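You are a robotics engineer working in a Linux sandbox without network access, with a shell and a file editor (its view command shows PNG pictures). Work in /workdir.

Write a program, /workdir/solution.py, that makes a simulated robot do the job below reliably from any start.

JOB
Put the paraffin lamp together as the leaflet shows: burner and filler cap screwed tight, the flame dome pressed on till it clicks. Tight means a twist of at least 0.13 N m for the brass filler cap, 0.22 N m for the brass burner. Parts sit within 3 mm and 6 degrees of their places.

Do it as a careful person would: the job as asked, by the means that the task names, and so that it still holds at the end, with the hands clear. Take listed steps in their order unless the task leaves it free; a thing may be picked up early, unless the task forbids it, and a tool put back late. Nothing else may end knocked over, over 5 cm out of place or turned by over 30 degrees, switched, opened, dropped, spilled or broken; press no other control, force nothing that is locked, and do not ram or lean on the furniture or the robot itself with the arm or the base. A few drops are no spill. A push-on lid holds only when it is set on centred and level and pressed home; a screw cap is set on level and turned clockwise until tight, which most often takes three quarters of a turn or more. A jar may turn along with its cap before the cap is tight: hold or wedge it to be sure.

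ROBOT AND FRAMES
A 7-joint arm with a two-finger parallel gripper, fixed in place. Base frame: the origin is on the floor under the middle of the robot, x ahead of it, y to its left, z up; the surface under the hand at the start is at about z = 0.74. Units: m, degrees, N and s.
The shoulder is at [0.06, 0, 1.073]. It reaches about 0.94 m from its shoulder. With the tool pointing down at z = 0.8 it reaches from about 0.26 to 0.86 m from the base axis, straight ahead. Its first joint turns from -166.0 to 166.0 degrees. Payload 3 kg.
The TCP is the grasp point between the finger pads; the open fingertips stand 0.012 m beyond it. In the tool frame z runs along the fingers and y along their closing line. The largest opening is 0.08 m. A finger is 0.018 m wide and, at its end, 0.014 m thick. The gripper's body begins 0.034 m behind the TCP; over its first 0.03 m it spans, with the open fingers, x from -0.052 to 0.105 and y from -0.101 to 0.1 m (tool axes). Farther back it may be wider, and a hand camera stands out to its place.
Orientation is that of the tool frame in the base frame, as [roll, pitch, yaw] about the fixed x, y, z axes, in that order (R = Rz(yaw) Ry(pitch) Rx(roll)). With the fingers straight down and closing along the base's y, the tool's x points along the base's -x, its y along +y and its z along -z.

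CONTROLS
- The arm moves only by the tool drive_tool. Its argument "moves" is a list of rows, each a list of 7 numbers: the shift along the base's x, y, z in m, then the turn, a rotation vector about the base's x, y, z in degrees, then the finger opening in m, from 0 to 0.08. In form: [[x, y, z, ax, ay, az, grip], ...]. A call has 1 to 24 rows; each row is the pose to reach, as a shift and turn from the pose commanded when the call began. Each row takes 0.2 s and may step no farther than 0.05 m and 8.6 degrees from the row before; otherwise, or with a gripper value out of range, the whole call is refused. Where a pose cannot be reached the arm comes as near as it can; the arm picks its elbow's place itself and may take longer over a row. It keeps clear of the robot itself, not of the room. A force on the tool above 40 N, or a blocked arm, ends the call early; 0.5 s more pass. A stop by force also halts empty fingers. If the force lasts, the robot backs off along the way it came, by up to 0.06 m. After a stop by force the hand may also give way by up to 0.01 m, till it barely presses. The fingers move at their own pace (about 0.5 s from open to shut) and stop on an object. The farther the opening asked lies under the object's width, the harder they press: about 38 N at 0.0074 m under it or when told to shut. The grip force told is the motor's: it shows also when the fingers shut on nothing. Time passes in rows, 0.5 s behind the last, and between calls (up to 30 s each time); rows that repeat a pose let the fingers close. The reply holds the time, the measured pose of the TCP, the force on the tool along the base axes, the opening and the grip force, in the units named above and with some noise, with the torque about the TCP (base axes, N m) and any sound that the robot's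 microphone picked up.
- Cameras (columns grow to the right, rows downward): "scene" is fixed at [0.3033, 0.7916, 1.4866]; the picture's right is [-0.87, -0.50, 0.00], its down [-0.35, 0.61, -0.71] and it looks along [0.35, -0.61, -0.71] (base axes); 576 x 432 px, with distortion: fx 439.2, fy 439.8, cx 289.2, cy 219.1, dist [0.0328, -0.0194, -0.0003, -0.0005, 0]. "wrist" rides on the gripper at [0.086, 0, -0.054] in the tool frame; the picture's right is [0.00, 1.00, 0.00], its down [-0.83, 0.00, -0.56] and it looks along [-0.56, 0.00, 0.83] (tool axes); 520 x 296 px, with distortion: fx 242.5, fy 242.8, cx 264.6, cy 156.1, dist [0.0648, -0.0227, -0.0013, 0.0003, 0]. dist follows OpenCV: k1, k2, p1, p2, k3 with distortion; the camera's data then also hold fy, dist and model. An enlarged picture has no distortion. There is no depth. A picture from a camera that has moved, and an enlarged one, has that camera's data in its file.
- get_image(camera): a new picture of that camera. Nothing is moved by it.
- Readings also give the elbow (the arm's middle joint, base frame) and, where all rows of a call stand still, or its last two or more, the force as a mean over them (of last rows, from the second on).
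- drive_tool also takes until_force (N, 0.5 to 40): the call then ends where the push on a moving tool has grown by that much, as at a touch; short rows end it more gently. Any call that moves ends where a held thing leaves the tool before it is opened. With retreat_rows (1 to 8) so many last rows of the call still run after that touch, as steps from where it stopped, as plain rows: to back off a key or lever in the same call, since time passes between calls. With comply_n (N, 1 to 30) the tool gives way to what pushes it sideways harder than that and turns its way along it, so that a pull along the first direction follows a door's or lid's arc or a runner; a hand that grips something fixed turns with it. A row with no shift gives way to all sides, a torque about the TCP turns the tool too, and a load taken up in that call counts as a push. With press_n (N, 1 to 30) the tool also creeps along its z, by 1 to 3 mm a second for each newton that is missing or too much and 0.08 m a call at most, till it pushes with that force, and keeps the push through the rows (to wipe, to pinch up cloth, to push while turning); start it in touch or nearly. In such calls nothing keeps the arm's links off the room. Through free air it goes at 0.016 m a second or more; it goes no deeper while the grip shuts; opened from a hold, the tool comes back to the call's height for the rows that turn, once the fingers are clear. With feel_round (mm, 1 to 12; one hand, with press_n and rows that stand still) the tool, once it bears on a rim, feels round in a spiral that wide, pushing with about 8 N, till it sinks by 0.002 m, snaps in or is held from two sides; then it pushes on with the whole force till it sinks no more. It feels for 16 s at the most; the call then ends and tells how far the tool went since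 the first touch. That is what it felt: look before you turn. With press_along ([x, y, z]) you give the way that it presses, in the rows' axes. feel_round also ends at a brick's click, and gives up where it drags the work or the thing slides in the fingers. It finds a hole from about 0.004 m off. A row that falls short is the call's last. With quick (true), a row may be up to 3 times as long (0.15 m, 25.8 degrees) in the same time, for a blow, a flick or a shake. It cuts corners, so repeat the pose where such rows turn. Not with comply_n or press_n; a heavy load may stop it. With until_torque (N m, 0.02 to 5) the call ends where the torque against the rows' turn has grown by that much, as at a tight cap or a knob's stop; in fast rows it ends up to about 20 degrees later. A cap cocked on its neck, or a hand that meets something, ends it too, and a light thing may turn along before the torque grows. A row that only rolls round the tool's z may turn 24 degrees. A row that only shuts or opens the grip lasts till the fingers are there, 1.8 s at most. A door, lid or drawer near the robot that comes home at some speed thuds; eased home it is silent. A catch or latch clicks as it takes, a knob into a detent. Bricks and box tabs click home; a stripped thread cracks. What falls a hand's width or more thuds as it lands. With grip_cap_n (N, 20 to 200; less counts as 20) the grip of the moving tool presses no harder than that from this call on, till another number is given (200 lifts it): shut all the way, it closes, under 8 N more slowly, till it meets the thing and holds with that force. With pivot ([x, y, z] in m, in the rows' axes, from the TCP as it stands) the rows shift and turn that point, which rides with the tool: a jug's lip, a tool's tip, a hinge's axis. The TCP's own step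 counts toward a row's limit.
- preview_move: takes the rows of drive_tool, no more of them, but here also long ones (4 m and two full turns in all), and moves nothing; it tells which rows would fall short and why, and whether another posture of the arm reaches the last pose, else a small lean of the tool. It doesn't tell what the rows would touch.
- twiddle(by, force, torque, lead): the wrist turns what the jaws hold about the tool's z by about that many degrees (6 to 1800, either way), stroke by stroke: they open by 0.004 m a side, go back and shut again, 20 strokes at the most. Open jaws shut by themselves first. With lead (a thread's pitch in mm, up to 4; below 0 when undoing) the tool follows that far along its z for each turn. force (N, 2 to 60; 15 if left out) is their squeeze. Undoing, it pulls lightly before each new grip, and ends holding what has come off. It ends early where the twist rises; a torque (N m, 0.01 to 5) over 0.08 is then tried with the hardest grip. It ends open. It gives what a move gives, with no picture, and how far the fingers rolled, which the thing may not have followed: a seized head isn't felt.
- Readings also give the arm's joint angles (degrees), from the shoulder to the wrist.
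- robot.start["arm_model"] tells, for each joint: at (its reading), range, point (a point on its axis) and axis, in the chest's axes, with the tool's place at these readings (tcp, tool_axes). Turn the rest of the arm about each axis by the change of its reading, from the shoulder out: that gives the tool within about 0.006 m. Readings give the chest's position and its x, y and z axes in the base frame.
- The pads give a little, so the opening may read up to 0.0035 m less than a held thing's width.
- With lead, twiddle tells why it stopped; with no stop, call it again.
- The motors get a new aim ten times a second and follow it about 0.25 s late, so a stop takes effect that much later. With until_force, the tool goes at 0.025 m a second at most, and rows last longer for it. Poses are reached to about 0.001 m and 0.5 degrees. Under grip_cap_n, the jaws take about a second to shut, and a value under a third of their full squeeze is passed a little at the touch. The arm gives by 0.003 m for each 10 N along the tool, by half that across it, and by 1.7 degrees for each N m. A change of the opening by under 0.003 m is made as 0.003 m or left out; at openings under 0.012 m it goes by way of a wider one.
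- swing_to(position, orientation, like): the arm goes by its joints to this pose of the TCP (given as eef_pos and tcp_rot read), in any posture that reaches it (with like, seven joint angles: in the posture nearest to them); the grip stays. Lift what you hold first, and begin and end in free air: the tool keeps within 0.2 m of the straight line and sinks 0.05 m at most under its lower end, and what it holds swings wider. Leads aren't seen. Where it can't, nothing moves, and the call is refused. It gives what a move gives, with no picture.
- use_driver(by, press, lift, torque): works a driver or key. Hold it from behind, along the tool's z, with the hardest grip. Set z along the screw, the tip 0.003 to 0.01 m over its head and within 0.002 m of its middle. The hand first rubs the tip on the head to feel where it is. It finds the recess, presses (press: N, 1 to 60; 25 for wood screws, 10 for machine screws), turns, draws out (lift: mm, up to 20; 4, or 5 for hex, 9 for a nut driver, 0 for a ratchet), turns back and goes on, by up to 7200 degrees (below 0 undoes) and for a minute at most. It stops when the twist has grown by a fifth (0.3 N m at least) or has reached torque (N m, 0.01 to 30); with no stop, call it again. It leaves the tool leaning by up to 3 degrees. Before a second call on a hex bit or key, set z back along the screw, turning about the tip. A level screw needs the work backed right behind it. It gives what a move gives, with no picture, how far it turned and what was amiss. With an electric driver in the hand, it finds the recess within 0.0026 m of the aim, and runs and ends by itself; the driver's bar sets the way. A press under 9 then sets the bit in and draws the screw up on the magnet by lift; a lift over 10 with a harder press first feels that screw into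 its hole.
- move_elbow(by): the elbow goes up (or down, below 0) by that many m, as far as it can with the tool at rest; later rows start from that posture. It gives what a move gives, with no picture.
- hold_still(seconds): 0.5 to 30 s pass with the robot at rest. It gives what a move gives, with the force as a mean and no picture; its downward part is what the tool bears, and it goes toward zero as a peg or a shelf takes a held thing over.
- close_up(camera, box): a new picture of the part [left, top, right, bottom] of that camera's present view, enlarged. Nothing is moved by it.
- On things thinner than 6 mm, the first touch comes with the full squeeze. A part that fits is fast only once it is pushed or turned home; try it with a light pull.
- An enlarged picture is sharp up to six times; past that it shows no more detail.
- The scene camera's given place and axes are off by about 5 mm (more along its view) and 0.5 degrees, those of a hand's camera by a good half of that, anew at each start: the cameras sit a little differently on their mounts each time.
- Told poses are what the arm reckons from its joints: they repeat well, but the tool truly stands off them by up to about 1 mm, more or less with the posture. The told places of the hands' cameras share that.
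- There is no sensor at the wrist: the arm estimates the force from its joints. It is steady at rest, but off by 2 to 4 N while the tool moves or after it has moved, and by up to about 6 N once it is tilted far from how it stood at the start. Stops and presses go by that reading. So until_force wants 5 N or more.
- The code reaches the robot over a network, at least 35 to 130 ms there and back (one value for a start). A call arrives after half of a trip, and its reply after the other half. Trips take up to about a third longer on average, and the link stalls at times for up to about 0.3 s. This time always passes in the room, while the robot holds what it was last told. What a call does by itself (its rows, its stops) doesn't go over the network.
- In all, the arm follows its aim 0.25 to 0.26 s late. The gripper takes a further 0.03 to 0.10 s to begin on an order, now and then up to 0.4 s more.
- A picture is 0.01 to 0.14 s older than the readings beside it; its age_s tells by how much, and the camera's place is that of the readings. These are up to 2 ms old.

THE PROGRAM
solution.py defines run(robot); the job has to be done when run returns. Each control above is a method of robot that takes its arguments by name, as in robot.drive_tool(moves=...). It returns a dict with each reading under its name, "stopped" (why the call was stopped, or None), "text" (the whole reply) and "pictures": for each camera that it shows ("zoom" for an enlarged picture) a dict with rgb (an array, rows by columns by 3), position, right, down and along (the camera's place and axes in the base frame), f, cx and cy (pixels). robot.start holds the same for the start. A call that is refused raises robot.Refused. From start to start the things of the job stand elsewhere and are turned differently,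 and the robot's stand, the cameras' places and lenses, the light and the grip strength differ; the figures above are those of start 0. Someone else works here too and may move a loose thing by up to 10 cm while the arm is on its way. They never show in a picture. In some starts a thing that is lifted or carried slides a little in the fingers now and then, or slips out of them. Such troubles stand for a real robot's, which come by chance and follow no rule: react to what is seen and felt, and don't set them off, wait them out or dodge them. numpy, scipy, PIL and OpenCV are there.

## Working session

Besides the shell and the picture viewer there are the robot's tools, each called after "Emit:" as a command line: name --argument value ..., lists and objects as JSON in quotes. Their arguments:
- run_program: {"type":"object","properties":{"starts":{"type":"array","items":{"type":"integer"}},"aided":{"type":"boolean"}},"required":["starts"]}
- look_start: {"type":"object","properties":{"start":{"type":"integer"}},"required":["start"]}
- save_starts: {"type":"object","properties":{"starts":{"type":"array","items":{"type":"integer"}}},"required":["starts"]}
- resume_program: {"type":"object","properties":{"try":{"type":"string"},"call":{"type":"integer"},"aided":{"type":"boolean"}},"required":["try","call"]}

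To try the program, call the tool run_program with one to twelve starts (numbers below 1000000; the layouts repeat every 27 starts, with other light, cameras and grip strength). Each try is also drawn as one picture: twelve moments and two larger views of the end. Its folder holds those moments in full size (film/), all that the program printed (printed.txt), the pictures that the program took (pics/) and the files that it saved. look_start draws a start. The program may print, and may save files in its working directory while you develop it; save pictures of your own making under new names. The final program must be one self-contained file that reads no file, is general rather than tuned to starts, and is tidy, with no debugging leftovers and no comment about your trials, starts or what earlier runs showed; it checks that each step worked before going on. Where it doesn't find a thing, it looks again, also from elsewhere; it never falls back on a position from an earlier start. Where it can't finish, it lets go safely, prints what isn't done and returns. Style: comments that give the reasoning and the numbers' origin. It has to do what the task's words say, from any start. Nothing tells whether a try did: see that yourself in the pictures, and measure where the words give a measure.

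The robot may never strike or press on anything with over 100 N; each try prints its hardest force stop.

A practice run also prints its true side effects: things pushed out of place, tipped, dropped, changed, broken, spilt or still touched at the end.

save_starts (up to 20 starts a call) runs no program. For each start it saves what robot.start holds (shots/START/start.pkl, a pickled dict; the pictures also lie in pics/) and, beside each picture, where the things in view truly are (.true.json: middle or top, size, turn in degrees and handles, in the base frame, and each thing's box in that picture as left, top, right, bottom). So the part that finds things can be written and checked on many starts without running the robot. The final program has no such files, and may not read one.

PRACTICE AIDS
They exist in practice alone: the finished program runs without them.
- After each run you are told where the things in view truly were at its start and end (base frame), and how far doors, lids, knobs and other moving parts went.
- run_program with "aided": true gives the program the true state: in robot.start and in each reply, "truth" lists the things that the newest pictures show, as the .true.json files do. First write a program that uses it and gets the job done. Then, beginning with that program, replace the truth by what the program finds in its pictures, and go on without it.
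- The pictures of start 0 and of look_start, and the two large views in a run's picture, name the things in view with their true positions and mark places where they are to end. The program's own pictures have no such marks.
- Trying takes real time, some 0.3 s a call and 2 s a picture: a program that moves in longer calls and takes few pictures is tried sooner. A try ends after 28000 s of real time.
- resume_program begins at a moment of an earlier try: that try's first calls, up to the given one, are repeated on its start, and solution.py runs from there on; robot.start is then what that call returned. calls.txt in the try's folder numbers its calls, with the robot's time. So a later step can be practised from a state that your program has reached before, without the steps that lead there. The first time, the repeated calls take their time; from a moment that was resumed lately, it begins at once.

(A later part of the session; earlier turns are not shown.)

```bash
cd /workdir && ls && wc -l src/*.py dev/hooks.py && cat src/f_job.py
```

```text
dev
pics
runs
shots
solution.py
src
start0
  357 src/a_shapes.py
  237 src/b_arm.py
  316 src/c_vision.py
  189 src/d_find.py
  118 src/e_plan.py
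  539 src/f_job.py
  118 dev/hooks.py
 1874 total

# ---------------------------------------------------------------------------------------------
# The job

LEVEL = np.zeros(3)  # no yaw and no lean


class Job:
    def __init__(self, robot):
        self.robot = robot
        self.kit = Kit()
        self.arm = Arm(robot)
        self.eyes = Eyes(robot, self.arm)
        self.finder = Finder(self.kit, self.arm.linkage)
        self.planner = Planner(self.arm, self.kit)
        self.seen = None  # the held part's pose in the tool frame, as a free fit gives it
        # The work lies around the point at which the scene camera looks.
        scene = Eyes.told(self.eyes.lenses["scene"])
        self.bearing = self.arm.linkage.polar(
            scene.p + scene.axis * (TABLE - scene.p[2]) / scene.axis[2])[0]

    # Looking

    def travel(self, goal):
        self.arm.unwind()
        if not self.arm.follow(self.planner.route(goal)):
            raise Trouble(f"the arm was stopped on its way ({self.arm.reply['stopped']})")
        self.arm.trim()
        self.arm.lift_elbow()

    def rise(self, bearing, radius=0.45):
        """Goes to where the hand is clear of everything and its camera overlooks the table."""
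        self.travel(np.r_[self.arm.linkage.place(bearing, radius, TABLE + 0.42), bearing, 0, 12])

    def survey(self):
        """Finds all things from above, or checks that they are still where they were."""
        kit, finder = self.kit, self.finder
        missing = [part for part in kit.all if part is kit.tank or not part.on_lamp]
        views = []
        for again, (radius, offsets) in enumerate(((0.45, (-30, 0, 30)), (0.58, (-42, -14, 14, 42)),
                                                   (0.36, (-60, -20, 20, 60)))):
            nearer_end = self.arm.linkage.polar(self.arm.tool.p)[0] > self.bearing
            for offset in sorted(offsets, reverse=nearer_end):
                self.rise(self.bearing + offset, radius)
                views.append(self.eyes.panorama())
            latest = views[-len(offsets):]
            within = 2.0 if again else 0.2  # things are moved by 0.1 m at most, but they may roll
            # A fallen part comes last: it is told by the edges that nothing else explains.
            for part in sorted(missing, key=lambda part: part.fell):
                if part is kit.tank:
                    found = finder.find_lamp(latest, within)
                elif part is kit.leaflet:
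                    found = kit.tank.pose and finder.find(part, [self.eyes.take("scene")], within)
                elif part.fell:  # in the end even a faint lead is worth a close look
                    found = finder.find(part, latest, within, True, 0.3 if again else finder.FAIR)
                else:
                    found = finder.find(part, latest, within)
                    if not found and again == 2 and kit.tank.pose and part in kit.order:
                        found = part.fell = finder.find(part, latest, within, True)
                if found or part in (kit.block, kit.board) or part is kit.leaflet and part.pose:
                    missing.remove(part)
            if not missing:
                break
        for part in missing:
            if part is not kit.leaflet and part.pose is None:
                raise Trouble(f"the {part.name} was not found")
        return views

    def viewpoint(self, part, target, distance, bearing=0, tilt=0, slant=(0, 0)):
        """Brings the wrist camera to look at the target, as near as can be to the way asked.

        bearing is the hand's yaw from the arm's, tilt its lean, slant the target's angle off the
        middle of the picture.
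        """
        wanted = self.arm.linkage.polar(target)[0] + bearing
        yaw, lean, extra = grid(self.planner.yaws(target, 20), [-30, -20, -10, 0, 10, 20],
                                [0, 0.02, 0.05, 0.1, 0.16]).T
        stances = np.c_[np.zeros((len(yaw), 3)), yaw, 0 * yaw, lean]
        sight = self.eyes.mount.out(turn([*slant, 0])[:, 2] * (distance + extra[:, None]))
        stances[:, :3] = target - np.einsum("nij,nj->ni", attitude(stances), sight)
        hidden = self.planner.hidden(stances, self.eyes.mount.p, part.marks, part)
        cost = abs(yaw - wanted) / 40 + abs(lean + tilt) / 15 + extra / 0.04 + 4 * hidden
        stance = self.planner.choose(stances, cost, OPEN, least=0.012)
        if stance is None:
            raise Trouble(f"the camera cannot be brought to look at the {part.name}")
        self.travel(stance)

    def calibrate(self):
        """Looks at the tank's two necks from all sides to find how the wrist camera sits."""
        tank, necks = self.kit.tank, [self.kit.neck, self.kit.filler]
        views = []
        for bearing, tilt, distance, slant in (
                (0, -20, 0.25, (0, 0)), (-90, 0, 0.15, (0, 20)), (-90, 0, 0.125, (-16, 0)),
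                (0, 20, 0.15, (0, 0)), (90, 0, 0.15, (0, 20)), (90, 0, 0.125, (-16, 0)),
                (180, 0, 0.15, (0, 0))):
            self.viewpoint(necks[0], necks[0].middle, distance, bearing, tilt, slant)
            views.append(self.eyes.zoom(tank.pose.out(Shape.ring(0.07, 0.08, 12)[0]), 0.012))
            views += [self.eyes.zoom(neck.skin, 0.016) for neck in necks]
        share = self.eyes.calibrate([tank, *necks], views)
        dbg('calibrated %.2f' % share, mm(self.eyes.mount.p - self.eyes.told_mount.p), Rotation.from_matrix((self.eyes.told_mount.inverse() * self.eyes.mount).R).as_rotvec(degrees=True) * 10, mm(tank.pose.p), mm(necks[0].pose.p), mm(necks[1].pose.p), tru(tank))
        if share < 0.7:
            self.eyes.mount = self.eyes.told_mount
            raise Trouble("the pictures of the tank do not agree")

    def locate(self, part):
        """Takes a close look at the part from two sides."""
        views = []
        middle = 20 + 60 * (len(part.missed) % 3)  # other sides after a look that failed
        nearer = 1 if self.arm.aim[3] > self.arm.linkage.polar(part.middle)[0] + middle else -1
        for side in (nearer, -nearer):
            self.viewpoint(part, part.middle, 0.17 + part.shape.reach, middle + 45 * side)
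            views.append(self.eyes.zoom(part.skin, 0.025 + 0.4 * part.shape.reach * part.fell))
        if not self.finder.study(part, views):
            part.missed.append(part.middle)
            part.fell = part.fell or len(part.missed) > 1
            raise Trouble(f"the {part.name} is not where it was")

    def measure(self, part, within, steady=False):
        """Measures the place of a part whose height and tilt are known; gives the picture.

        One slanting picture mixes up height and distance. If the part should have been steady,
        a small change along the line of sight is put down mostly to its height, which the two
        close views give half as well as its place.
        """
        view = self.eyes.zoom(part.skin, within + 3 * MM)
        level, others = [within, within, 0, 0, 0, 0], self.kit.placed(but=part)
        if len(view.outline(part.shape, part.pose, others)[0]) < 40:  # a neighbour hides it
            dbg('hidden', part.name)
            return view
        pose, share = fit(part.shape, part.pose, Pose(part.middle), [view], level, level, others)
        change, sight = pose.p - part.pose.p, part.middle - view.camera.p
        if steady and np.linalg.norm(change) < 1.5 * MM:
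            weighed = sight * [1, 1, 0.25]
            pose.p -= sight * (weighed @ change) / (weighed @ sight)
        dbg('measure', part.name, mm(pose.p), 'moved', mm(change), 'share %.2f' % share, tru(part))
        if share < 0.45:
            raise Trouble(f"the {part.name} is not where it was")
        part.pose = pose
        return view

    # Holding

    def grasps(self, part):
        """Stances that put the pads on the part's gripping band, and their costs."""
        pose, yaws = part.pose, self.planner.yaws(part.pose.p)
        leans = [0, 4, -4, 8, -8, 13, -13, 19, 25, 32, 40]
        if pose.tilt > 45:
            leans += [-19, -24]
        elif part is self.kit.shade:  # the chimney will pass through it, beside the hand
            leans = [60]
        if 4 < pose.tilt < 172:  # the closing line has to be level and square to its axis
            square = np.degrees(np.arctan2(pose.axis[1], pose.axis[0])) + span(360, 180)
            yaws = square[(square > yaws[0] - 25) & (square < yaws[-1] + 25)]
        yaw, lean, side = grid(yaws, leans, sorted({-part.side, part.side})).T
        stances = np.c_[np.zeros((len(yaw), 3)), yaw, 0 * yaw, lean]
        R = attitude(stances)
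        extent = lambda way: PAD * np.abs(way @ R[..., ::2]).sum(1)  # of a pad, from its middle
        pads = pose.p + pose.axis * (part.low + extent(pose.axis))[:, None] + R[..., 1] * side[:, None]
        pads[:, 2] = np.maximum(pads[:, 2], part.skin[:, 2].min() + 0.4 * MM + extent(UP))
        stances[:, :3] = pads - R @ PAD_MIDDLE
        if pose.tilt > 45:  # to stand it up, the hand can lean far only to the side that lifts its camera
            axis = DOWN @ (pose.axis @ R).T
            needed = np.degrees(np.arctan2(-axis[0], axis[2]))
            return stances, np.abs(needed - 20) / 10 + 8 * (needed < -35)
        return stances, np.abs(lean) / (4 if part.shape.height < 0.01 else 12)

    def pick(self, part):
        """Grips the part, lifts it and finds how it sits in the fingers."""
        arm, upright = self.arm, part.pose.tilt < 4
        if upright:
            part.pose = Pose(part.pose.p)
        width = part.width if upright or part.side else 2 * part.shape.radius
        opening = min(width + 0.014, OPEN)
        stances, cost = self.grasps(part)
        cost += 8 * self.planner.hidden(stances, self.eyes.mount.p, part.marks, part)
        for yaw in part.tried:  # what went wrong then may have had to do with the way it was taken
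            cost += 0.5 * (abs(stances[:, 3] - yaw) < 25)
        clear = np.ptp(part.skin[:, 2]) - part.low * upright + 0.008
        stance = self.planner.choose(stances, cost, opening, clear + 0.032, but=part)
        if stance is None:
            raise Trouble(f"the hand has no room to grip the {part.name}")
        dbg('grasp', part.name, mm(stance))
        part.tried.append(stance[3])
        offset = stance - np.r_[part.pose.p, LEVEL]
        self.travel(raised(stance, clear + 0.032))
        self.measure(part, 4 * MM, steady=True)
        stance = offset + np.r_[part.pose.p, LEVEL]
        arm.grip = opening
        arm.go(raised(stance, clear), 0.015)
        arm.trim()
        if not arm.feel(raised(stance, 4 * MM), 5 * MM, 8):
            raise Trouble(f"the fingers met something over the {part.name}")
        if part.low < MM and upright:
            # A washer is too thin to trust the pictures for its height: the tips feel for it.
            touched = not arm.feel(raised(stance, -3 * MM), 0.7 * MM, 5)
            dbg('touch', touched, mm(arm.stance - stance))
            if not touched or arm.stance[2] > stance[2] + 3 * MM:
                raise Trouble(f"the fingers did not come down beside the {part.name}")
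            arm.go(np.r_[stance[:2], arm.stance[2] + 0.3 * MM, stance[3:]])
        elif not arm.feel(stance):
            arm.go(raised(arm.aim, 0.5 * MM))
        if upright:
            self.measure(part, MM, steady=True)
        arm.fingers(part.width - part.squeeze)
        dbg('gripped', arm.opening * 1000, arm.reply['gripper_force'], mm(arm.stance - stance))
        if upright:  # the pads shift it as they close, the wide ring by several millimetres
            view = self.measure(part, 8 * MM)
        else:  # the pads may have turned it
            view = self.eyes.zoom(part.skin, 5 * MM)
            part.pose = self.finder.judge(part, part.pose, [view], 3 * MM, (12, 12, 0))[1]
        arm.held, arm.in_hand, stood = part, view.tool.inverse() * part.pose, part.pose.p[2]
        self.seen = self.fit_held(view, arm.in_hand)[0]
        dbg('in hand', mm(arm.in_hand.p), 'seen', mm(self.seen.p - arm.in_hand.p), swing(arm.in_hand.axis, self.seen.axis))
        if not arm.go(raised(arm.aim, 0.03), 0.012):
            raise Trouble(f"the {part.name} could not be lifted ({arm.reply['stopped']})")
        arm.trim()
        arm.heard.clear()
        part.worked, part.fast, part.fell = 0, False, not upright
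        gripped = arm.in_hand
        self.check_held()
        if arm.in_hand.p[2] > gripped.p[2] + PAD:  # by half a pad: little of it is still held
            arm.feel(raised(arm.aim, max(-0.03, stood - part.pose.p[2] - MM)))
            self.let_go(0.06)
            raise Trouble(f"the {part.name} slid down in the fingers")

    def fit_held(self, view, guess, shift=0.0, twist=0.0, free=1.0):
        """Flat pads let a part slide along them and turn about the closing line, but little else."""
        part = self.arm.held
        pose, share = fit(part.shape, view.tool * guess, view.tool * Pose(PAD_MIDDLE), [view],
                          free * np.array([2 * MM, 0.5 * MM, 2 * MM, 1, 3, 0]),
                          [shift, 0, shift, 0, twist, 0], self.kit.placed(but=part))
        return view.tool.inverse() * pose, share

    def check_held(self):
        """Looks at the part in the fingers and takes note if it has slid; tells if it has."""
        arm, part = self.arm, self.arm.held
        view = self.eyes.zoom(part.skin, 8 * MM)
        unmoved = self.fit_held(view, self.seen, free=0)[1]
        fits = [self.fit_held(view, self.seen, shift * MM, twist)
                for shift, twist in ((0, 0), (3, 5), (10, 20), (28, 8))]
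        seen, share = max(fits, key=lambda result: result[1])
        change = seen * self.seen.inverse()
        dbg('held', part.name, mm(seen.p - self.seen.p), swing(self.seen.axis, seen.axis), 'share %.2f was %.2f' % (share, unmoved), 'o %.1f' % (arm.opening * 1000), mm(part.middle[:2]), '%.1f' % (part.pose.p[2] * 1000), tru(part))
        if share < 0.45:
            raise Trouble(f"the {part.name} is no longer seen in the fingers")
        # Other fits are often nearly as good, so only a clearly better one counts.
        if share < unmoved + 0.15:
            return False
        dbg('SLID')
        self.seen, arm.in_hand = seen, change * arm.in_hand
        part.pose = arm.tool * arm.in_hand
        return True

    def upright(self, foot, yaws):
        """Stances that hold the part upright with its foot at that point."""
        stances = np.zeros((len(yaws), 6))
        stances[:, 3], stances[:, 4:] = yaws, swing(DOWN @ self.arm.in_hand.axis, UP)[:2]
        stances[:, :3] = foot - attitude(stances) @ self.arm.in_hand.p
        return stances

    def let_go(self, lift):
        arm = self.arm
        arm.held = arm.in_hand = None
        arm.fingers(arm.opening + 7 * MM)
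        arm.go(raised(arm.aim, lift), 0.015)
        arm.trim()
        arm.fingers(OPEN)

    def set_down(self):
        """Stands the held part on the table, as nearly upright as the hand can lean."""
        arm, part = self.arm, self.arm.held
        spot = self.planner.free_spot(part.middle)
        level = self.upright(spot, [0])[0, 4:]
        leans = np.vstack([grid([0], span(85, 5)), level])
        stances = np.array([np.r_[spot, yaw, lean]
                            for yaw in self.planner.yaws(spot, 30) for lean in leans])
        R = attitude(stances)
        stances[:, :2] -= (R @ arm.in_hand.out(part.shape.middle))[:, :2]
        depth = -(R[:, 2] @ arm.in_hand.out(part.shape.skin).T).min(1)
        body = -(R[:, 2] @ box_skin(hand_boxes(OPEN)[4:]).T).min(1)
        fall = np.maximum(0, body + 3 * MM - depth)  # a hand that leans far meets the table first
        stances[:, 2] += depth + fall
        # It tips onto its foot if its middle is well over it. If it was upside down, it can only
        # be laid on its side this time.
        tilt = np.degrees(np.arccos(np.clip(R[:, 2] @ arm.in_hand.axis, -1, 1)))
        topples = (tilt > 0.6 * part.shape.tipping) | (fall > 0.02)
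        cost = fall / 0.008 + tilt / 20 + 6 * topples + 12 * (tilt > 92)
        stance = self.planner.choose(stances, cost, arm.opening + 7 * MM, 0.04)
        if stance is None:
            raise Trouble(f"there is no room to set the {part.name} down")
        dbg('set down', part.name, mm(stance))
        self.travel(raised(stance, 0.04))
        if arm.feel(raised(stance, 6 * MM), 4 * MM, 8):
            arm.feel(raised(stance, -2 * MM))
        part.fell = part.fell or part.pose.tilt > 4
        dbg('released', 'tilt %.1f' % part.pose.tilt, 'over %.1f' % ((part.skin[:, 2].min() - TABLE) * 1000), tru(part))
        part.pose = Pose(part.pose.p - UP * (part.skin[:, 2].min() - TABLE), part.pose.R)
        self.let_go(0.06)

    def free_hand(self):
        """After a trouble: sets down what is still held and lifts the open hand clear."""
        arm, part = self.arm, self.arm.held
        if part:
            try:
                self.check_held()
            except Trouble:
                part.fell = True
                if arm.opening < arm.grip + 2 * MM:  # nothing keeps the fingers apart
                    self.let_go(0.06)
                    return part.drop()
            lamp = max(other.skin[:, 2].max() for other in self.kit.placed() if other.on_lamp)
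            if np.linalg.norm((part.middle - self.kit.tank.middle)[:2]) < 0.08:
                arm.go(raised(arm.aim, max(0, lamp + 0.02 - part.skin[:, 2].min())), 0.006)
            return self.set_down()
        self.let_go(0.06 if arm.stance[2] < TABLE + 0.3 else 0)

    # Fitting

    def place(self, part):
        """Lowers the held part onto its seat and lets go."""
        arm, kit = self.arm, self.kit
        base, depth = kit.base[part], part.entry - part.seat
        # The wick tube would meet the palm before the cork washer is down; it falls the last bit.
        end = 4 * MM if part is kit.cork else part.proud - MM
        stances = self.upright(kit.seat_of(part) + UP * end, self.planner.yaws(base.pose.p))
        mid_wrist = np.abs(stances[:, 3] - arm.linkage.polar(base.pose.p)[0] - 45)
        stance = self.planner.choose(stances, mid_wrist / 300, arm.opening + 7 * MM, depth + 0.025)
        if stance is None:
            raise Trouble(f"the hand has no room to put the {part.name} on")
        over = lambda height: self.upright(kit.seat_of(part) + UP * height, stance[3:4])[0]
        self.travel(over(depth + 0.025))
        self.check_held()
        self.measure(base, 6 * MM)
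        # Each fit is looked at once more just before it is entered.
        for height in (depth + 4 * MM, 16 * MM)[:1 + (depth > 0.035)]:
            for _ in range(3):
                if not arm.feel(over(height), 5 * MM, 8):
                    raise Trouble(f"the {part.name} met something on its way down")
                arm.trim()
                if not self.check_held():
                    break
        dbg('over', mm(arm.stance - arm.aim), tru(part), tru(base))
        short = lambda: arm.stance[2] - over(max(end, part.proud))[2] > 2 * MM
        if not arm.feel(over(end), 1.5 * MM) and short():
            dbg('short', mm(arm.stance - over(0)), arm.reply['force'], tru(part))
            self.check_held()  # it may be down already, having slid in the fingers
        if short():
            arm.feel_round(8)
            if short():
                part.fell = True  # it may have been taken the wrong way up
                raise Trouble(f"the {part.name} did not go down")
        dbg('down', mm(arm.stance - over(0)), arm.reply['force'], tru(part))
        part.pose = Pose(kit.seat_of(part) + UP * part.proud)
        self.let_go(max(part.entry - part.seat, part.shape.height) - part.low + 0.02)

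    def hover(self, part, opening):
        """Brings the fingers over a part on its neck; gives the stance at its top once it is home."""
        over = self.kit.seat_of(part) + UP * (part.shape.height + TIP + 0.02)
        yaws = self.planner.yaws(over)
        stances = np.c_[np.tile(over, (len(yaws), 1)), yaws, np.zeros((len(yaws), 2))]
        # If it is askew, one finger is to meet its high side.
        stance = self.planner.choose(stances, 10 * abs(attitude(stances)[..., 0] @ part.pose.axis), opening)
        if stance is None:
            raise Trouble(f"the hand has no room to press the {part.name}")
        self.arm.fingers(opening)
        self.travel(stance)
        return raised(stance, -0.02)

    def push_down(self, part):
        """A washer that hangs on its neck goes down under the fingertips, one on each side."""
        home = self.hover(part, 2 * part.shape.start[:, 0].min() + 2.5 * MM)
        self.arm.feel(raised(home, MM), 1.5 * MM, 10)
        dbg('pushed', mm(self.arm.stance - home), self.arm.reply['force'], tru(part))
        part.pose = Pose(self.kit.seat_of(part))
        self.let_go(0.055)

    def straddle(self, part, width, low):
        """Lowers the open fingers beside the part, their tips that low over its foot.

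        Gives the yaws between which they can turn there, the high one first.
        """
        arm, opening = self.arm, width + 8 * MM
        place = np.r_[part.pose.p[:2], self.kit.seat_of(part)[2] + low + TIP]
        start, end = self.planner.sweep(place, opening + 6 * MM, part)
        dbg('sweep', start, end)
        at = lambda height: np.r_[part.pose.p + UP * (height + TIP), start, 0, 0]
        self.travel(at(part.shape.height + 0.03))
        self.measure(part, 3 * MM, steady=True)
        arm.grip = opening
        arm.go(at(part.shape.height + 6 * MM), 0.01)
        if not arm.feel(at(low), 3 * MM, 8):
            raise Trouble(f"the fingers met something beside the {part.name}")
        return start, end

    def screw(self, part):
        """Runs the part down its thread, which takes three turns, and tightens it."""
        arm, kit = self.arm, self.kit
        seat = kit.seat_of(part)[2]
        # At first it rests on the start of the thread; later the pictures tell to 1 mm.
        left = np.clip(part.pose.p[2] - seat + MM, 0, part.proud) if part.worked else part.proud
        part.pose = Pose(part.pose.p)
        low = part.low + 3 * MM  # tips that brush the burner's shoulder would wind it back
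        start, end = self.straddle(part, part.width, low)
        part.worked += 1
        angle = left / part.proud * 1080 + 60
        count = int(angle / (start - end)) + 1
        for done in np.arange(count) / count:
            part.pose = Pose(np.r_[part.pose.p[:2], seat + left * (1 - done)])
            # A light grip slips at the end of the thread before it can drag the tank along.
            self.regrip(part, low, end + angle / count, part.width - 4 * MM)
            arm.press(5, [arm.aim] * 3 + list(arm.rolls(end)))
            dbg('stroke', angle / count, mm(arm.stance - arm.aim), arm.reply['force'], arm.reply['gripper_force'], tru(part), tru(self.kit.tank))
            arm.fingers(part.width + 8 * MM)
        part.pose = Pose(np.r_[part.pose.p[:2], seat])
        checkpoint(self, 'down ' + part.name)
        width, low = 2 * part.shape.radius, 6 * MM
        if width > part.width + MM:  # the burner's wide body gives more leverage than its neck
            arm.go(raised(arm.aim, 0.02), 0.01)
            start, end = self.straddle(part, width, low)
        for _ in range(3):
            self.regrip(part, low, min(start, end + 40), width - 0.01)
            part.fast = self.tighten(1.25 * (0.13 if part is kit.cap else 0.22))
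            dbg('tightened', part.fast, tru(part), tru(self.kit.tank))
            arm.fingers(width + 8 * MM)
            dbg('opened', tru(part), tru(self.kit.tank))
            if part.fast:
                break
        self.let_go(0.055)

    def regrip(self, part, low, yaw, opening):
        """Winds the open fingers back to that yaw and shuts them on the part."""
        arm = self.arm
        arm.go(np.r_[part.pose.p + UP * (low + TIP), arm.aim[3], 0, 0], 0.01)
        arm.send(arm.rolls(yaw))
        arm.fingers(opening)

    def tighten(self, torque):
        """Turns on with the hardest grip until the pads slip; tells if that twist was felt.

        The felt twist is off by up to 0.1 N m, so the turn goes on after it. Even a weak grip
        slips only at about 1.4 times the twist that the task asks for.
        """
        arm = self.arm
        end = arm.aim[3] - 30
        arm.send([raised(arm.aim, -2.5 * MM)])  # 8 N on the tank, lest it turn along
        pressed = arm.aim
        dbg('pressed', arm.reply['force'], arm.reply['moment'][2], arm.reply['gripper_force'])
        felt = "torque" in str(arm.send(arm.rolls(end, 3), until_torque=torque)["stopped"])
        dbg('felt', arm.reply['stopped'], arm.stance[3] - pressed[3], arm.reply['force'], arm.reply['moment'][2], tru(self.kit.cap), tru(self.kit.burner), tru(self.kit.tank))
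        turned = np.arange(arm.aim[3], max(arm.aim[3] - 22, end - 5), -3)
        arm.send([np.r_[pressed[:3], yaw, pressed[4:]] for yaw in turned])
        dbg('slipped', mm(arm.stance - pressed), arm.reply['force'], arm.reply['moment'][2])
        return felt

    def click(self, part):
        """Presses the dome home with the shut fingers. A push fit takes 25 N at the most."""
        arm = self.arm
        clicked = lambda: any("snap" in sound or "click" in sound for sound in arm.heard)
        home = self.hover(part, 0)
        part.worked += 1
        for force in (28, 35):
            if not clicked():
                arm.go(raised(home, 5 * MM), 0.01)
                # The arm gives by 0.3 mm for each newton, so the rows lead on well under the top.
                arm.send([raised(home, z) for z in np.linspace(4, -14, 19) * MM], until_force=force)
                dbg('pressed', mm(arm.stance - home), arm.reply['force'])
        self.let_go(0.04)
        if not clicked():
            self.locate(part)
        part.fast = clicked() or self.kit.off_seat(part, part.pose)[1] < 0.8 * MM

    def fit_part(self, part):
        """One round for a part: looks where it is and does what comes next. Tells if it is done."""
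        kit = self.kit
        self.locate(part)
        beside, over = kit.off_seat(part, part.pose)
        hangs = part in (kit.red, kit.cork) and beside < 4 * MM and over < 0.016
        if hangs and not kit.sits(part, part.pose):
            self.push_down(part)
            self.locate(part)
        if not kit.sits(part, part.pose):
            upright = part.pose.tilt < 4
            self.pick(part)
            self.place(part) if upright else self.set_down()
            return False
        kit.drag_lamp(part)
        # The pictures give its height to about 1 mm; a second try leaves more to the feel.
        if part.proud and not (part.fast and over < (1.2 if part.worked < 2 else 2.5) * MM):
            self.click(part) if part is kit.dome else self.screw(part)
            return False
        part.pose = Pose(np.r_[part.pose.p[:2], kit.seat_of(part)[2]])
        part.on_lamp, part.fell = True, False
        return True

    def persist(self, step, *args):
        """Repeats a step until it is done; after a trouble, frees the hand and looks anew."""
        lost = False
        for _ in range(12):
            try:
                if lost:
                    self.free_hand()
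                    self.survey()
                    lost = False
                if step(*args) is not False:
                    return
            except (Trouble, self.robot.Refused) as trouble:
                print(f"Looking again: {trouble}.")
                lost = True
        raise Trouble("it went wrong too often")

    def assemble(self):
        kit = self.kit
        if not restore(self):
            views = self.survey()
            self.persist(self.calibrate)
            for view in views:  # the same pictures tell more now that the camera's place is known
                view.camera = view.tool * self.eyes.mount
            for part in kit.order + [kit.block, kit.board]:
                self.finder.find(part, views, 0.2)
            self.finder.usual = self.finder.clutter(views[:3])
        for part in kit.order:
            if part.on_lamp: continue  # dev
            checkpoint(self, part.name)
            self.persist(self.fit_part, part)


def run(robot):
    job = Job(robot)
    try:
        job.assemble()
        print("The lamp is put together.")
    except (Trouble, robot.Refused) as trouble:
        left = ", ".join(part.name for part in job.kit.order if not part.on_lamp)
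        print(f"Stopped: {trouble}. Not done: {left}.")
    try:
        job.free_hand()
        job.rise(job.bearing)
    except (Trouble, robot.Refused) as trouble:
        print(f"The hand could not be parked: {trouble}.")
```

```bash
cd /workdir && cat src/a_shapes.py
```

```text
"""Puts the paraffin lamp together in the leaflet's order.

All parts are solids of revolution. They are found and measured by laying their outlines over the
edges in the pictures. Each one is measured on the table, again in the fingers and again on the
lamp, because the fits leave only about 0.7 mm of play and things may be moved or may slide.

Units are m, degrees and N, unless a number is marked as mm.
"""
import itertools

import cv2
import numpy as np
from scipy.spatial import ConvexHull
from scipy.spatial.transform import Rotation

MM = 0.001
TABLE = 0.74
UP = np.array([0.0, 0.0, 1.0])


class Trouble(Exception):
    """A step did not work; the text says what was seen or felt."""


def turn(vector):
    """The matrix (or matrices) of a rotation vector in degrees."""
    return Rotation.from_rotvec(np.array(vector, float), degrees=True).as_matrix()


def unit(v):
    return v / np.maximum(np.linalg.norm(v, axis=-1, keepdims=True), 1e-12)


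def swing(a, b):
    """The shortest rotation vector, in degrees, that takes the unit vector a to b."""
    axis = np.cross(a, b)
    size = np.linalg.norm(axis)
    if size < 1e-9:
        axis = np.cross(a, np.eye(3)[np.argmin(np.abs(a))])
    return unit(axis) * np.degrees(np.arctan2(size, a @ b))


def grid(*axes):
    """Every combination of the values given for each column."""
    return np.stack(np.meshgrid(*axes, indexing="ij"), -1).reshape(-1, len(axes)).astype(float)


def span(half, step):
    """Values from -half to half, with 0 among them."""
    count = int(round(half / step))
    return np.arange(-count, count + 1) * step


class Pose:
    """A frame. A part's frame has its origin in the middle of its foot and z up its axis."""

    def __init__(self, p, R=np.eye(3)):
        self.p, self.R = np.array(p, float), R

    def __mul__(self, other):
        return Pose(self.out(other.p), self.R @ other.R)

    def out(self, points):
        return points @ self.R.T + self.p

    def into(self, points):
        return (points - self.p) @ self.R

    def inverse(self):
        return Pose(-self.p @ self.R, self.R.T)

    def moved(self, change, about):
        """Shifted by change[:3] and turned by change[3:], in the axes of the frame `about`."""
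        return about * Pose(change[:3], turn(change[3:])) * about.inverse() * self

    @property
    def axis(self):
        return self.R[:, 2]

    @property
    def tilt(self):
        return np.degrees(np.arccos(np.clip(self.R[2, 2], -1, 1)))


# ---------------------------------------------------------------------------------------------
# The parts

SOFT = False  # marks a corner of a profile that shows no edge of its own


class Shape:
    """A solid of revolution, from the (radius, height) corners of its cross-section in mm."""

    def __init__(self, *loops, glass=False):
        self.glass = glass
        corners = [np.array([c[:2] for c in loop]) * MM for loop in loops]
        self.start = np.vstack(corners)
        self.end = np.vstack([np.roll(c, -1, 0) for c in corners])
        self.circles = [np.array(c) * MM for loop in loops for c in loop if len(c) == 2 and c[0]]
        self.radius, self.height = self.start.max(0)
        self.middle = UP * self.height / 2
        self.reach = np.hypot(self.radius, self.height / 2)
        foot = self.start[self.start[:, 1] == 0, 0].max()
        self.tipping = np.degrees(np.arctan2(foot, self.height / 2))  # the tilt at which it topples
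        # It can lie on the longer sides of its profile's hull; these are the tilts.
        hull = ConvexHull(np.vstack([self.start, self.start * [-1, 1]]))
        self.lies = [np.degrees(np.arccos(-nz)) for (nr, nz, _), ends in zip(hull.equations, hull.simplices)
                     if nr > 0.1 and np.linalg.norm(np.subtract(*hull.points[ends])) > 10 * MM]
        self.skin = np.vstack([self.ring(r, z, 24)[0] for r, z in self.start])
        self.faces = np.vstack([self.ring(r, z, 16)[0] for r, z in (self.start + self.end) / 2])
        self.dense = np.vstack([self.ring(r, z, 24)[0] for a, b in zip(self.start, self.end)
                                for r, z in np.linspace(a, b, int(np.hypot(*(b - a)) / MM * 2) + 2)])

    @staticmethod
    def ring(r, z, count):
        angle = np.arange(count) * 2 * np.pi / count
        c, s = np.cos(angle), np.sin(angle)
        return np.c_[r * c, r * s, np.full(count, z)], np.c_[-s, c, 0 * c]

    def outline(self, eye):
        """Points and tangents of the edges and side contours that show from eye (own frame)."""
        pieces = [self.ring(r, z, int(32 + r / MM)) for r, z in self.circles]
        bearing, distance = np.arctan2(eye[1], eye[0]), np.hypot(eye[0], eye[1]) + 1e-9
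        spacing = max(1.5 * MM, self.reach / 25)
        for (r0, z0), (r1, z1) in zip(self.start, self.end):
            if z1 <= z0:
                continue
            # A line of sight grazes a cone where it lies in the cone's tangent plane.
            graze = (r0 + (r1 - r0) / (z1 - z0) * (eye[2] - z0)) / distance
            count = int(np.hypot(r1 - r0, z1 - z0) / spacing)
            if abs(graze) > 0.95 or not count:
                continue
            for angle in bearing + np.array([-1, 1]) * np.arccos(graze):
                out = np.array([np.cos(angle), np.sin(angle), 0])
                a, b = out * r0 + UP * z0, out * r1 + UP * z1
                share = (np.arange(count)[:, None] + 0.5) / count
                pieces.append((a + share * (b - a), np.tile(unit(b - a), (count, 1))))
        points, tangents = (np.vstack(piece) for piece in zip(*pieces))
        shown = ~self.hides(points + np.c_[unit(points[:, :2]), 0 * points[:, 2]] * 2e-5, eye)
        return points[shown], tangents[shown]

    def hides(self, points, eye):
        """Whether this solid lies between each point and the eye (own frame)."""
        if self.glass:
            return np.zeros(len(points), bool)
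        way = unit(eye - points)
        (x, y, z), (dx, dy, dz) = (points + way * 0.3 * MM).T[..., None], way.T[..., None]
        (r0, z0), (r1, z1) = self.start.T, self.end.T
        flat = z0 == z1
        rise = np.where(flat, 1, z1 - z0)
        slope = (r1 - r0) / rise
        r = r0 + slope * (z - z0)
        a = dx * dx + dy * dy - (slope * dz) ** 2
        b = x * dx + y * dy - r * slope * dz
        c = x * x + y * y - r * r
        with np.errstate(all="ignore"):
            t = (z0 - z) / dz
            across = np.hypot(x + t * dx, y + t * dy)
            hit = flat & (t > 0) & ((across - r0) * (across - r1) <= 0)
            for sign in (-1, 1):
                t = (sign * np.sqrt(b * b - a * c) - b) / a
                share = (z + t * dz - z0) / rise
                hit |= ~flat & (t > 0) & (share >= 0) & (share <= 1)
        return hit.any(1)

    def gaps(self, pose):
        """A function for the distance of points from the thing, taken as solid down to the table."""
        middle = pose.out(self.middle)

        def cells(points):  # a chart in mm: height over the table, distance from the middle
            aside = np.hypot(points[..., 0] - middle[0], points[..., 1] - middle[1])
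            return (np.clip((points[..., 2] - TABLE) / MM + 0.5, 0, 499).astype(int),
                    np.clip(aside / MM + 0.5, 0, 299).astype(int))

        tops = np.full(300, -1)
        np.maximum.at(tops, *cells(pose.out(self.dense))[::-1])
        free = (np.arange(500)[:, None] > tops).astype(np.uint8)
        chart = cv2.distanceTransform(free, cv2.DIST_L2, 5) * MM
        return lambda points: chart[cells(points)]


class Slab:
    """A rectangle that is seen by its rim and is solid so many mm under and over its face."""

    def __init__(self, length, width, under, over):
        self.box = np.array([(-length / 2, -width / 2, -under), (length / 2, width / 2, over)]) * MM
        self.skin = np.array([(1, 1, 0), (-1, 1, 0), (-1, -1, 0), (1, -1, 0)]) * self.box[1]
        self.faces = grid(span(0.8, 0.1), span(0.8, 0.1), [1]) * self.box[1] + UP * 0.1 * MM
        self.middle, self.reach = np.zeros(3), np.linalg.norm(self.box[1])

    def outline(self, eye):
        sides = np.roll(self.skin, -1, 0) - self.skin
        points = self.skin + np.linspace(0.01, 0.99, 40)[:, None, None] * sides
        return points.transpose(1, 0, 2).reshape(-1, 3), np.repeat(unit(sides), 40, 0)

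    def hides(self, points, eye):
        return np.zeros(len(points), bool)

    def gaps(self, pose):
        def gap(points):
            points = pose.into(points)
            return np.linalg.norm(points - np.clip(points, *self.box), axis=-1)
        return gap


def washer(inner, outer, height):
    return [(inner, 0), (outer, 0), (outer, height), (inner, height)]


class Part:
    """A thing on the table and what is known of its place.

    tint: its colour against the grey table, as logarithms: red to green, blue to green, lightness.
    seat: height of its foot over the tank's foot on the finished lamp.
    entry: that height where it first meets what it is put over or into.
    proud: how far over its seat it comes to rest before it is screwed or pressed home.
    width, low: what the fingers span, and how far over its foot their tips stay.
    side: how far from its axis it is gripped. squeeze: how far under its width the fingers aim.
    The lengths are given in mm.
    """

    def __init__(self, name, shape, tint, seat=0, entry=0, proud=0, width=0, low=0, side=0,
                 squeeze=6):
        self.name, self.shape, self.tint = name, shape, np.array(tint)
        self.seat, self.entry, self.proud, self.width, self.low, self.side, self.squeeze = (
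            np.array([seat, entry, proud, width, low, side, squeeze]) * MM)
        self.pose = self.charted = None
        self.on_lamp = False
        self.fell = False  # it may lie any way up
        self.missed = []   # places where a close look did not show it
        self.tried = []    # yaws at which it has been gripped
        self.worked = 0    # how often it has been screwed or pressed on its seat
        self.fast = False  # it was felt to be tight or heard to click

    @property
    def middle(self):
        return self.pose.out(self.shape.middle)

    @property
    def skin(self):
        return self.pose.out(self.shape.skin)

    def drop(self):
        """Notes that it has fallen, presumably straight down."""
        self.fell, self.pose = True, Pose(np.r_[self.middle[:2], TABLE])

    def gap(self, points):
        """The distance of the points from it."""
        if self.charted is not self.pose:
            self.charted, self.chart = self.pose, self.shape.gaps(self.pose)
        return self.chart(points)

    @property
    def marks(self):
        """A few points around its upper end."""
        skin = self.skin
        return skin[np.argsort(-skin[:, 2], kind="stable")[:48:4]]


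BRASS, WOOD, GREY = (0.35, -0.95, -0.8), (0.18, -0.37, 0.05), (0, 0, 0)


class Kit:
    """The things on the table. Their profiles were measured in enlarged pictures, to 0.2 mm."""

    def __init__(self):
        self.tank = Part("tank", Shape([
            (0, 0), (65.5, 0), (65.5, 4, SOFT), (30, 25, SOFT), (68.6, 46, SOFT), (70.9, 60, SOFT),
            (70, 76, SOFT), (67.9, 80), (0, 80)]), (-0.5, -0.1, -0.5))
        self.neck = Part("burner neck", Shape([
            (6.7, 0, SOFT), (12.97, 0), (12.97, 12.7), (11.8, 14), (7.9, 14), (6.7, 12.75)]),
            BRASS, seat=80)
        self.filler = Part("filler neck", Shape([
            (0, 0), (7.95, 0), (7.95, 12.8), (6.75, 14, SOFT), (5.75, 14), (0, 14)]), BRASS, seat=80)
        self.red = Part("red washer", Shape(washer(8.5, 13.5, 4)), (0.92, -0.1, -0.4),
                        seat=80, entry=94, width=27, low=0.4, squeeze=1)
        self.cap = Part("filler cap", Shape([
            (9.6, 0), (12.5, 0), (12.5, 15.2, SOFT), (11.85, 16), (0, 16), (0, 13), (8.4, 13, SOFT),
            (8.4, 1.2)]), (0.25, -0.82, -0.5), seat=84, entry=94, proud=4.5, width=25, low=3)
        self.wick = Part("wick tube", Shape([
            (0, 0), (4.5, 0, SOFT), (5.7, 1.7), (5.7, 28, SOFT), (5.95, 28.2), (5.95, 40.1, SOFT),
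            (10.9, 40.1), (10.9, 43), (5.95, 43), (5.95, 69.9), (4.55, 71.2), (4.45, 74.7), (0, 74.7)]),
            (0.1, -0.25, -0.3), seat=54, entry=94, width=11.9, low=46)
        self.cork = Part("cork washer", Shape(washer(13.6, 21, 4)), WOOD,
                         seat=80, entry=129, width=42, low=0.4, squeeze=3)
        self.burner = Part("burner", Shape([
            (14.6, 0), (21, 0), (21, 20), (14, 20, SOFT), (14, 32.7), (12.8, 34), (6.7, 34),
            (6.7, 16, SOFT), (13.4, 16, SOFT), (13.4, 1.2)]),
            BRASS, seat=84, entry=129, proud=6, width=28, low=22.5)
        self.ring = Part("shade ring", Shape(
            [(58, 0), (68.9, 0), (68.9, 14), (65.6, 14), (65.6, 3.7, SOFT), (58, 3.7)],
            washer(14.6, 27, 3.7)), (0.08, -0.09, -1.45),
            seat=104, entry=129, width=3.3, low=6.5, side=67.25)
        self.holder = Part("chimney holder", Shape([
            (14.7, 0), (28, 0), (28, 16), (25.3, 16), (23.7, 14.4), (23.7, 4, SOFT), (14.7, 4)]),
            BRASS, seat=108, entry=129, width=56, low=1.8)
        self.dome = Part("flame dome", Shape([
            (7.7, 0), (16.05, 0), (16.05, 15.9), (11, 22), (6.7, 22), (6.5, 1.2)]),
            GREY, seat=118, entry=129, proud=1.6, width=32, low=7.5)
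        self.chimney = Part("glass chimney", Shape([
            (20, 0, SOFT), (22.8, 0), (22.2, 15, SOFT), (27.2, 38, SOFT), (25.2, 55, SOFT),
            (19.9, 80, SOFT), (18.95, 140), (16.5, 140)], glass=True), (-0.05, 0, 0.15),
            seat=112, entry=134, width=38.2, low=113, squeeze=3)
        self.shade = Part("shade", Shape([
            (62, 0, SOFT), (64.9, 0), (63.9, 20, SOFT), (58.5, 38, SOFT), (50.7, 58, SOFT),
            (34, 73, SOFT), (28.5, 77.6), (28.5, 98), (25.3, 98), (25.3, 78)]), (-0.05, 0, 0.45),
            seat=108, entry=252, width=57, low=79.5)
        # These three only have to be kept clear of.
        self.block = Part("wick block", Shape([
            (6.5, 0, SOFT), (26, 0), (26, 46), (7.55, 46), (6.5, 45, SOFT)]), WOOD)
        self.board = Part("washer board", Slab(110, 56, 4, 9), WOOD)
        self.leaflet = Part("leaflet", Slab(297, 420, 150, 0), (0, 0, 0.4))

        self.order = [self.red, self.cap, self.wick, self.cork, self.burner, self.ring,
                      self.holder, self.dome, self.chimney, self.shade]
        self.base = {self.red: self.filler, self.cap: self.filler, self.wick: self.neck,
                     self.cork: self.neck, self.burner: self.neck, self.ring: self.burner,
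                     self.holder: self.burner, self.dome: self.burner, self.chimney: self.holder,
                     self.shade: self.ring}
        # Large before small: what has been found cannot be taken for something else.
        self.all = [self.tank, self.neck, self.filler, self.leaflet, self.shade, self.ring,
                    self.chimney, self.block, self.holder, self.cork, self.board, self.burner,
                    self.dome, self.wick, self.cap, self.red]
        self.tank.on_lamp = self.neck.on_lamp = self.filler.on_lamp = True

    def placed(self, but=None):
        """The things whose place is known."""
        return [part for part in self.all if part.pose is not None and part is not but]

    def seat_of(self, part):
        base = self.base[part]
        return base.pose.p + UP * (part.seat - base.seat)

    def off_seat(self, part, pose):
        """How far that pose lies beside and over the part's seat; 1 m if it has none yet."""
        if part not in self.base or not self.base[part].on_lamp or self.base[part].pose is None:
            return 1.0, 1.0
        miss = pose.p - self.seat_of(part)
        return np.hypot(miss[0], miss[1]), miss[2]

    def sits(self, part, pose):
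        """Whether that pose is on the part's seat.

        The fits have under 1 mm of play, so a part that is down and level but stands to one side
        only shows that the lamp has been dragged.
        """
        beside, over = self.off_seat(part, pose)
        if part.worked:  # it is held truer than the pictures show, and would lift the lamp
            return beside < 0.012 and over < part.proud + 5 * MM
        return beside < 6 * MM and pose.tilt < 6 and -2 * MM < over < part.proud + 1.5 * MM

    def drag_lamp(self, part):
        """Shifts the lamp to stand under a part that sits on it."""
        shift = (part.pose.p - self.seat_of(part)) * [1, 1, 0]
        for other in self.all:
            if other.on_lamp:
                other.pose = Pose(other.pose.p + shift)
```

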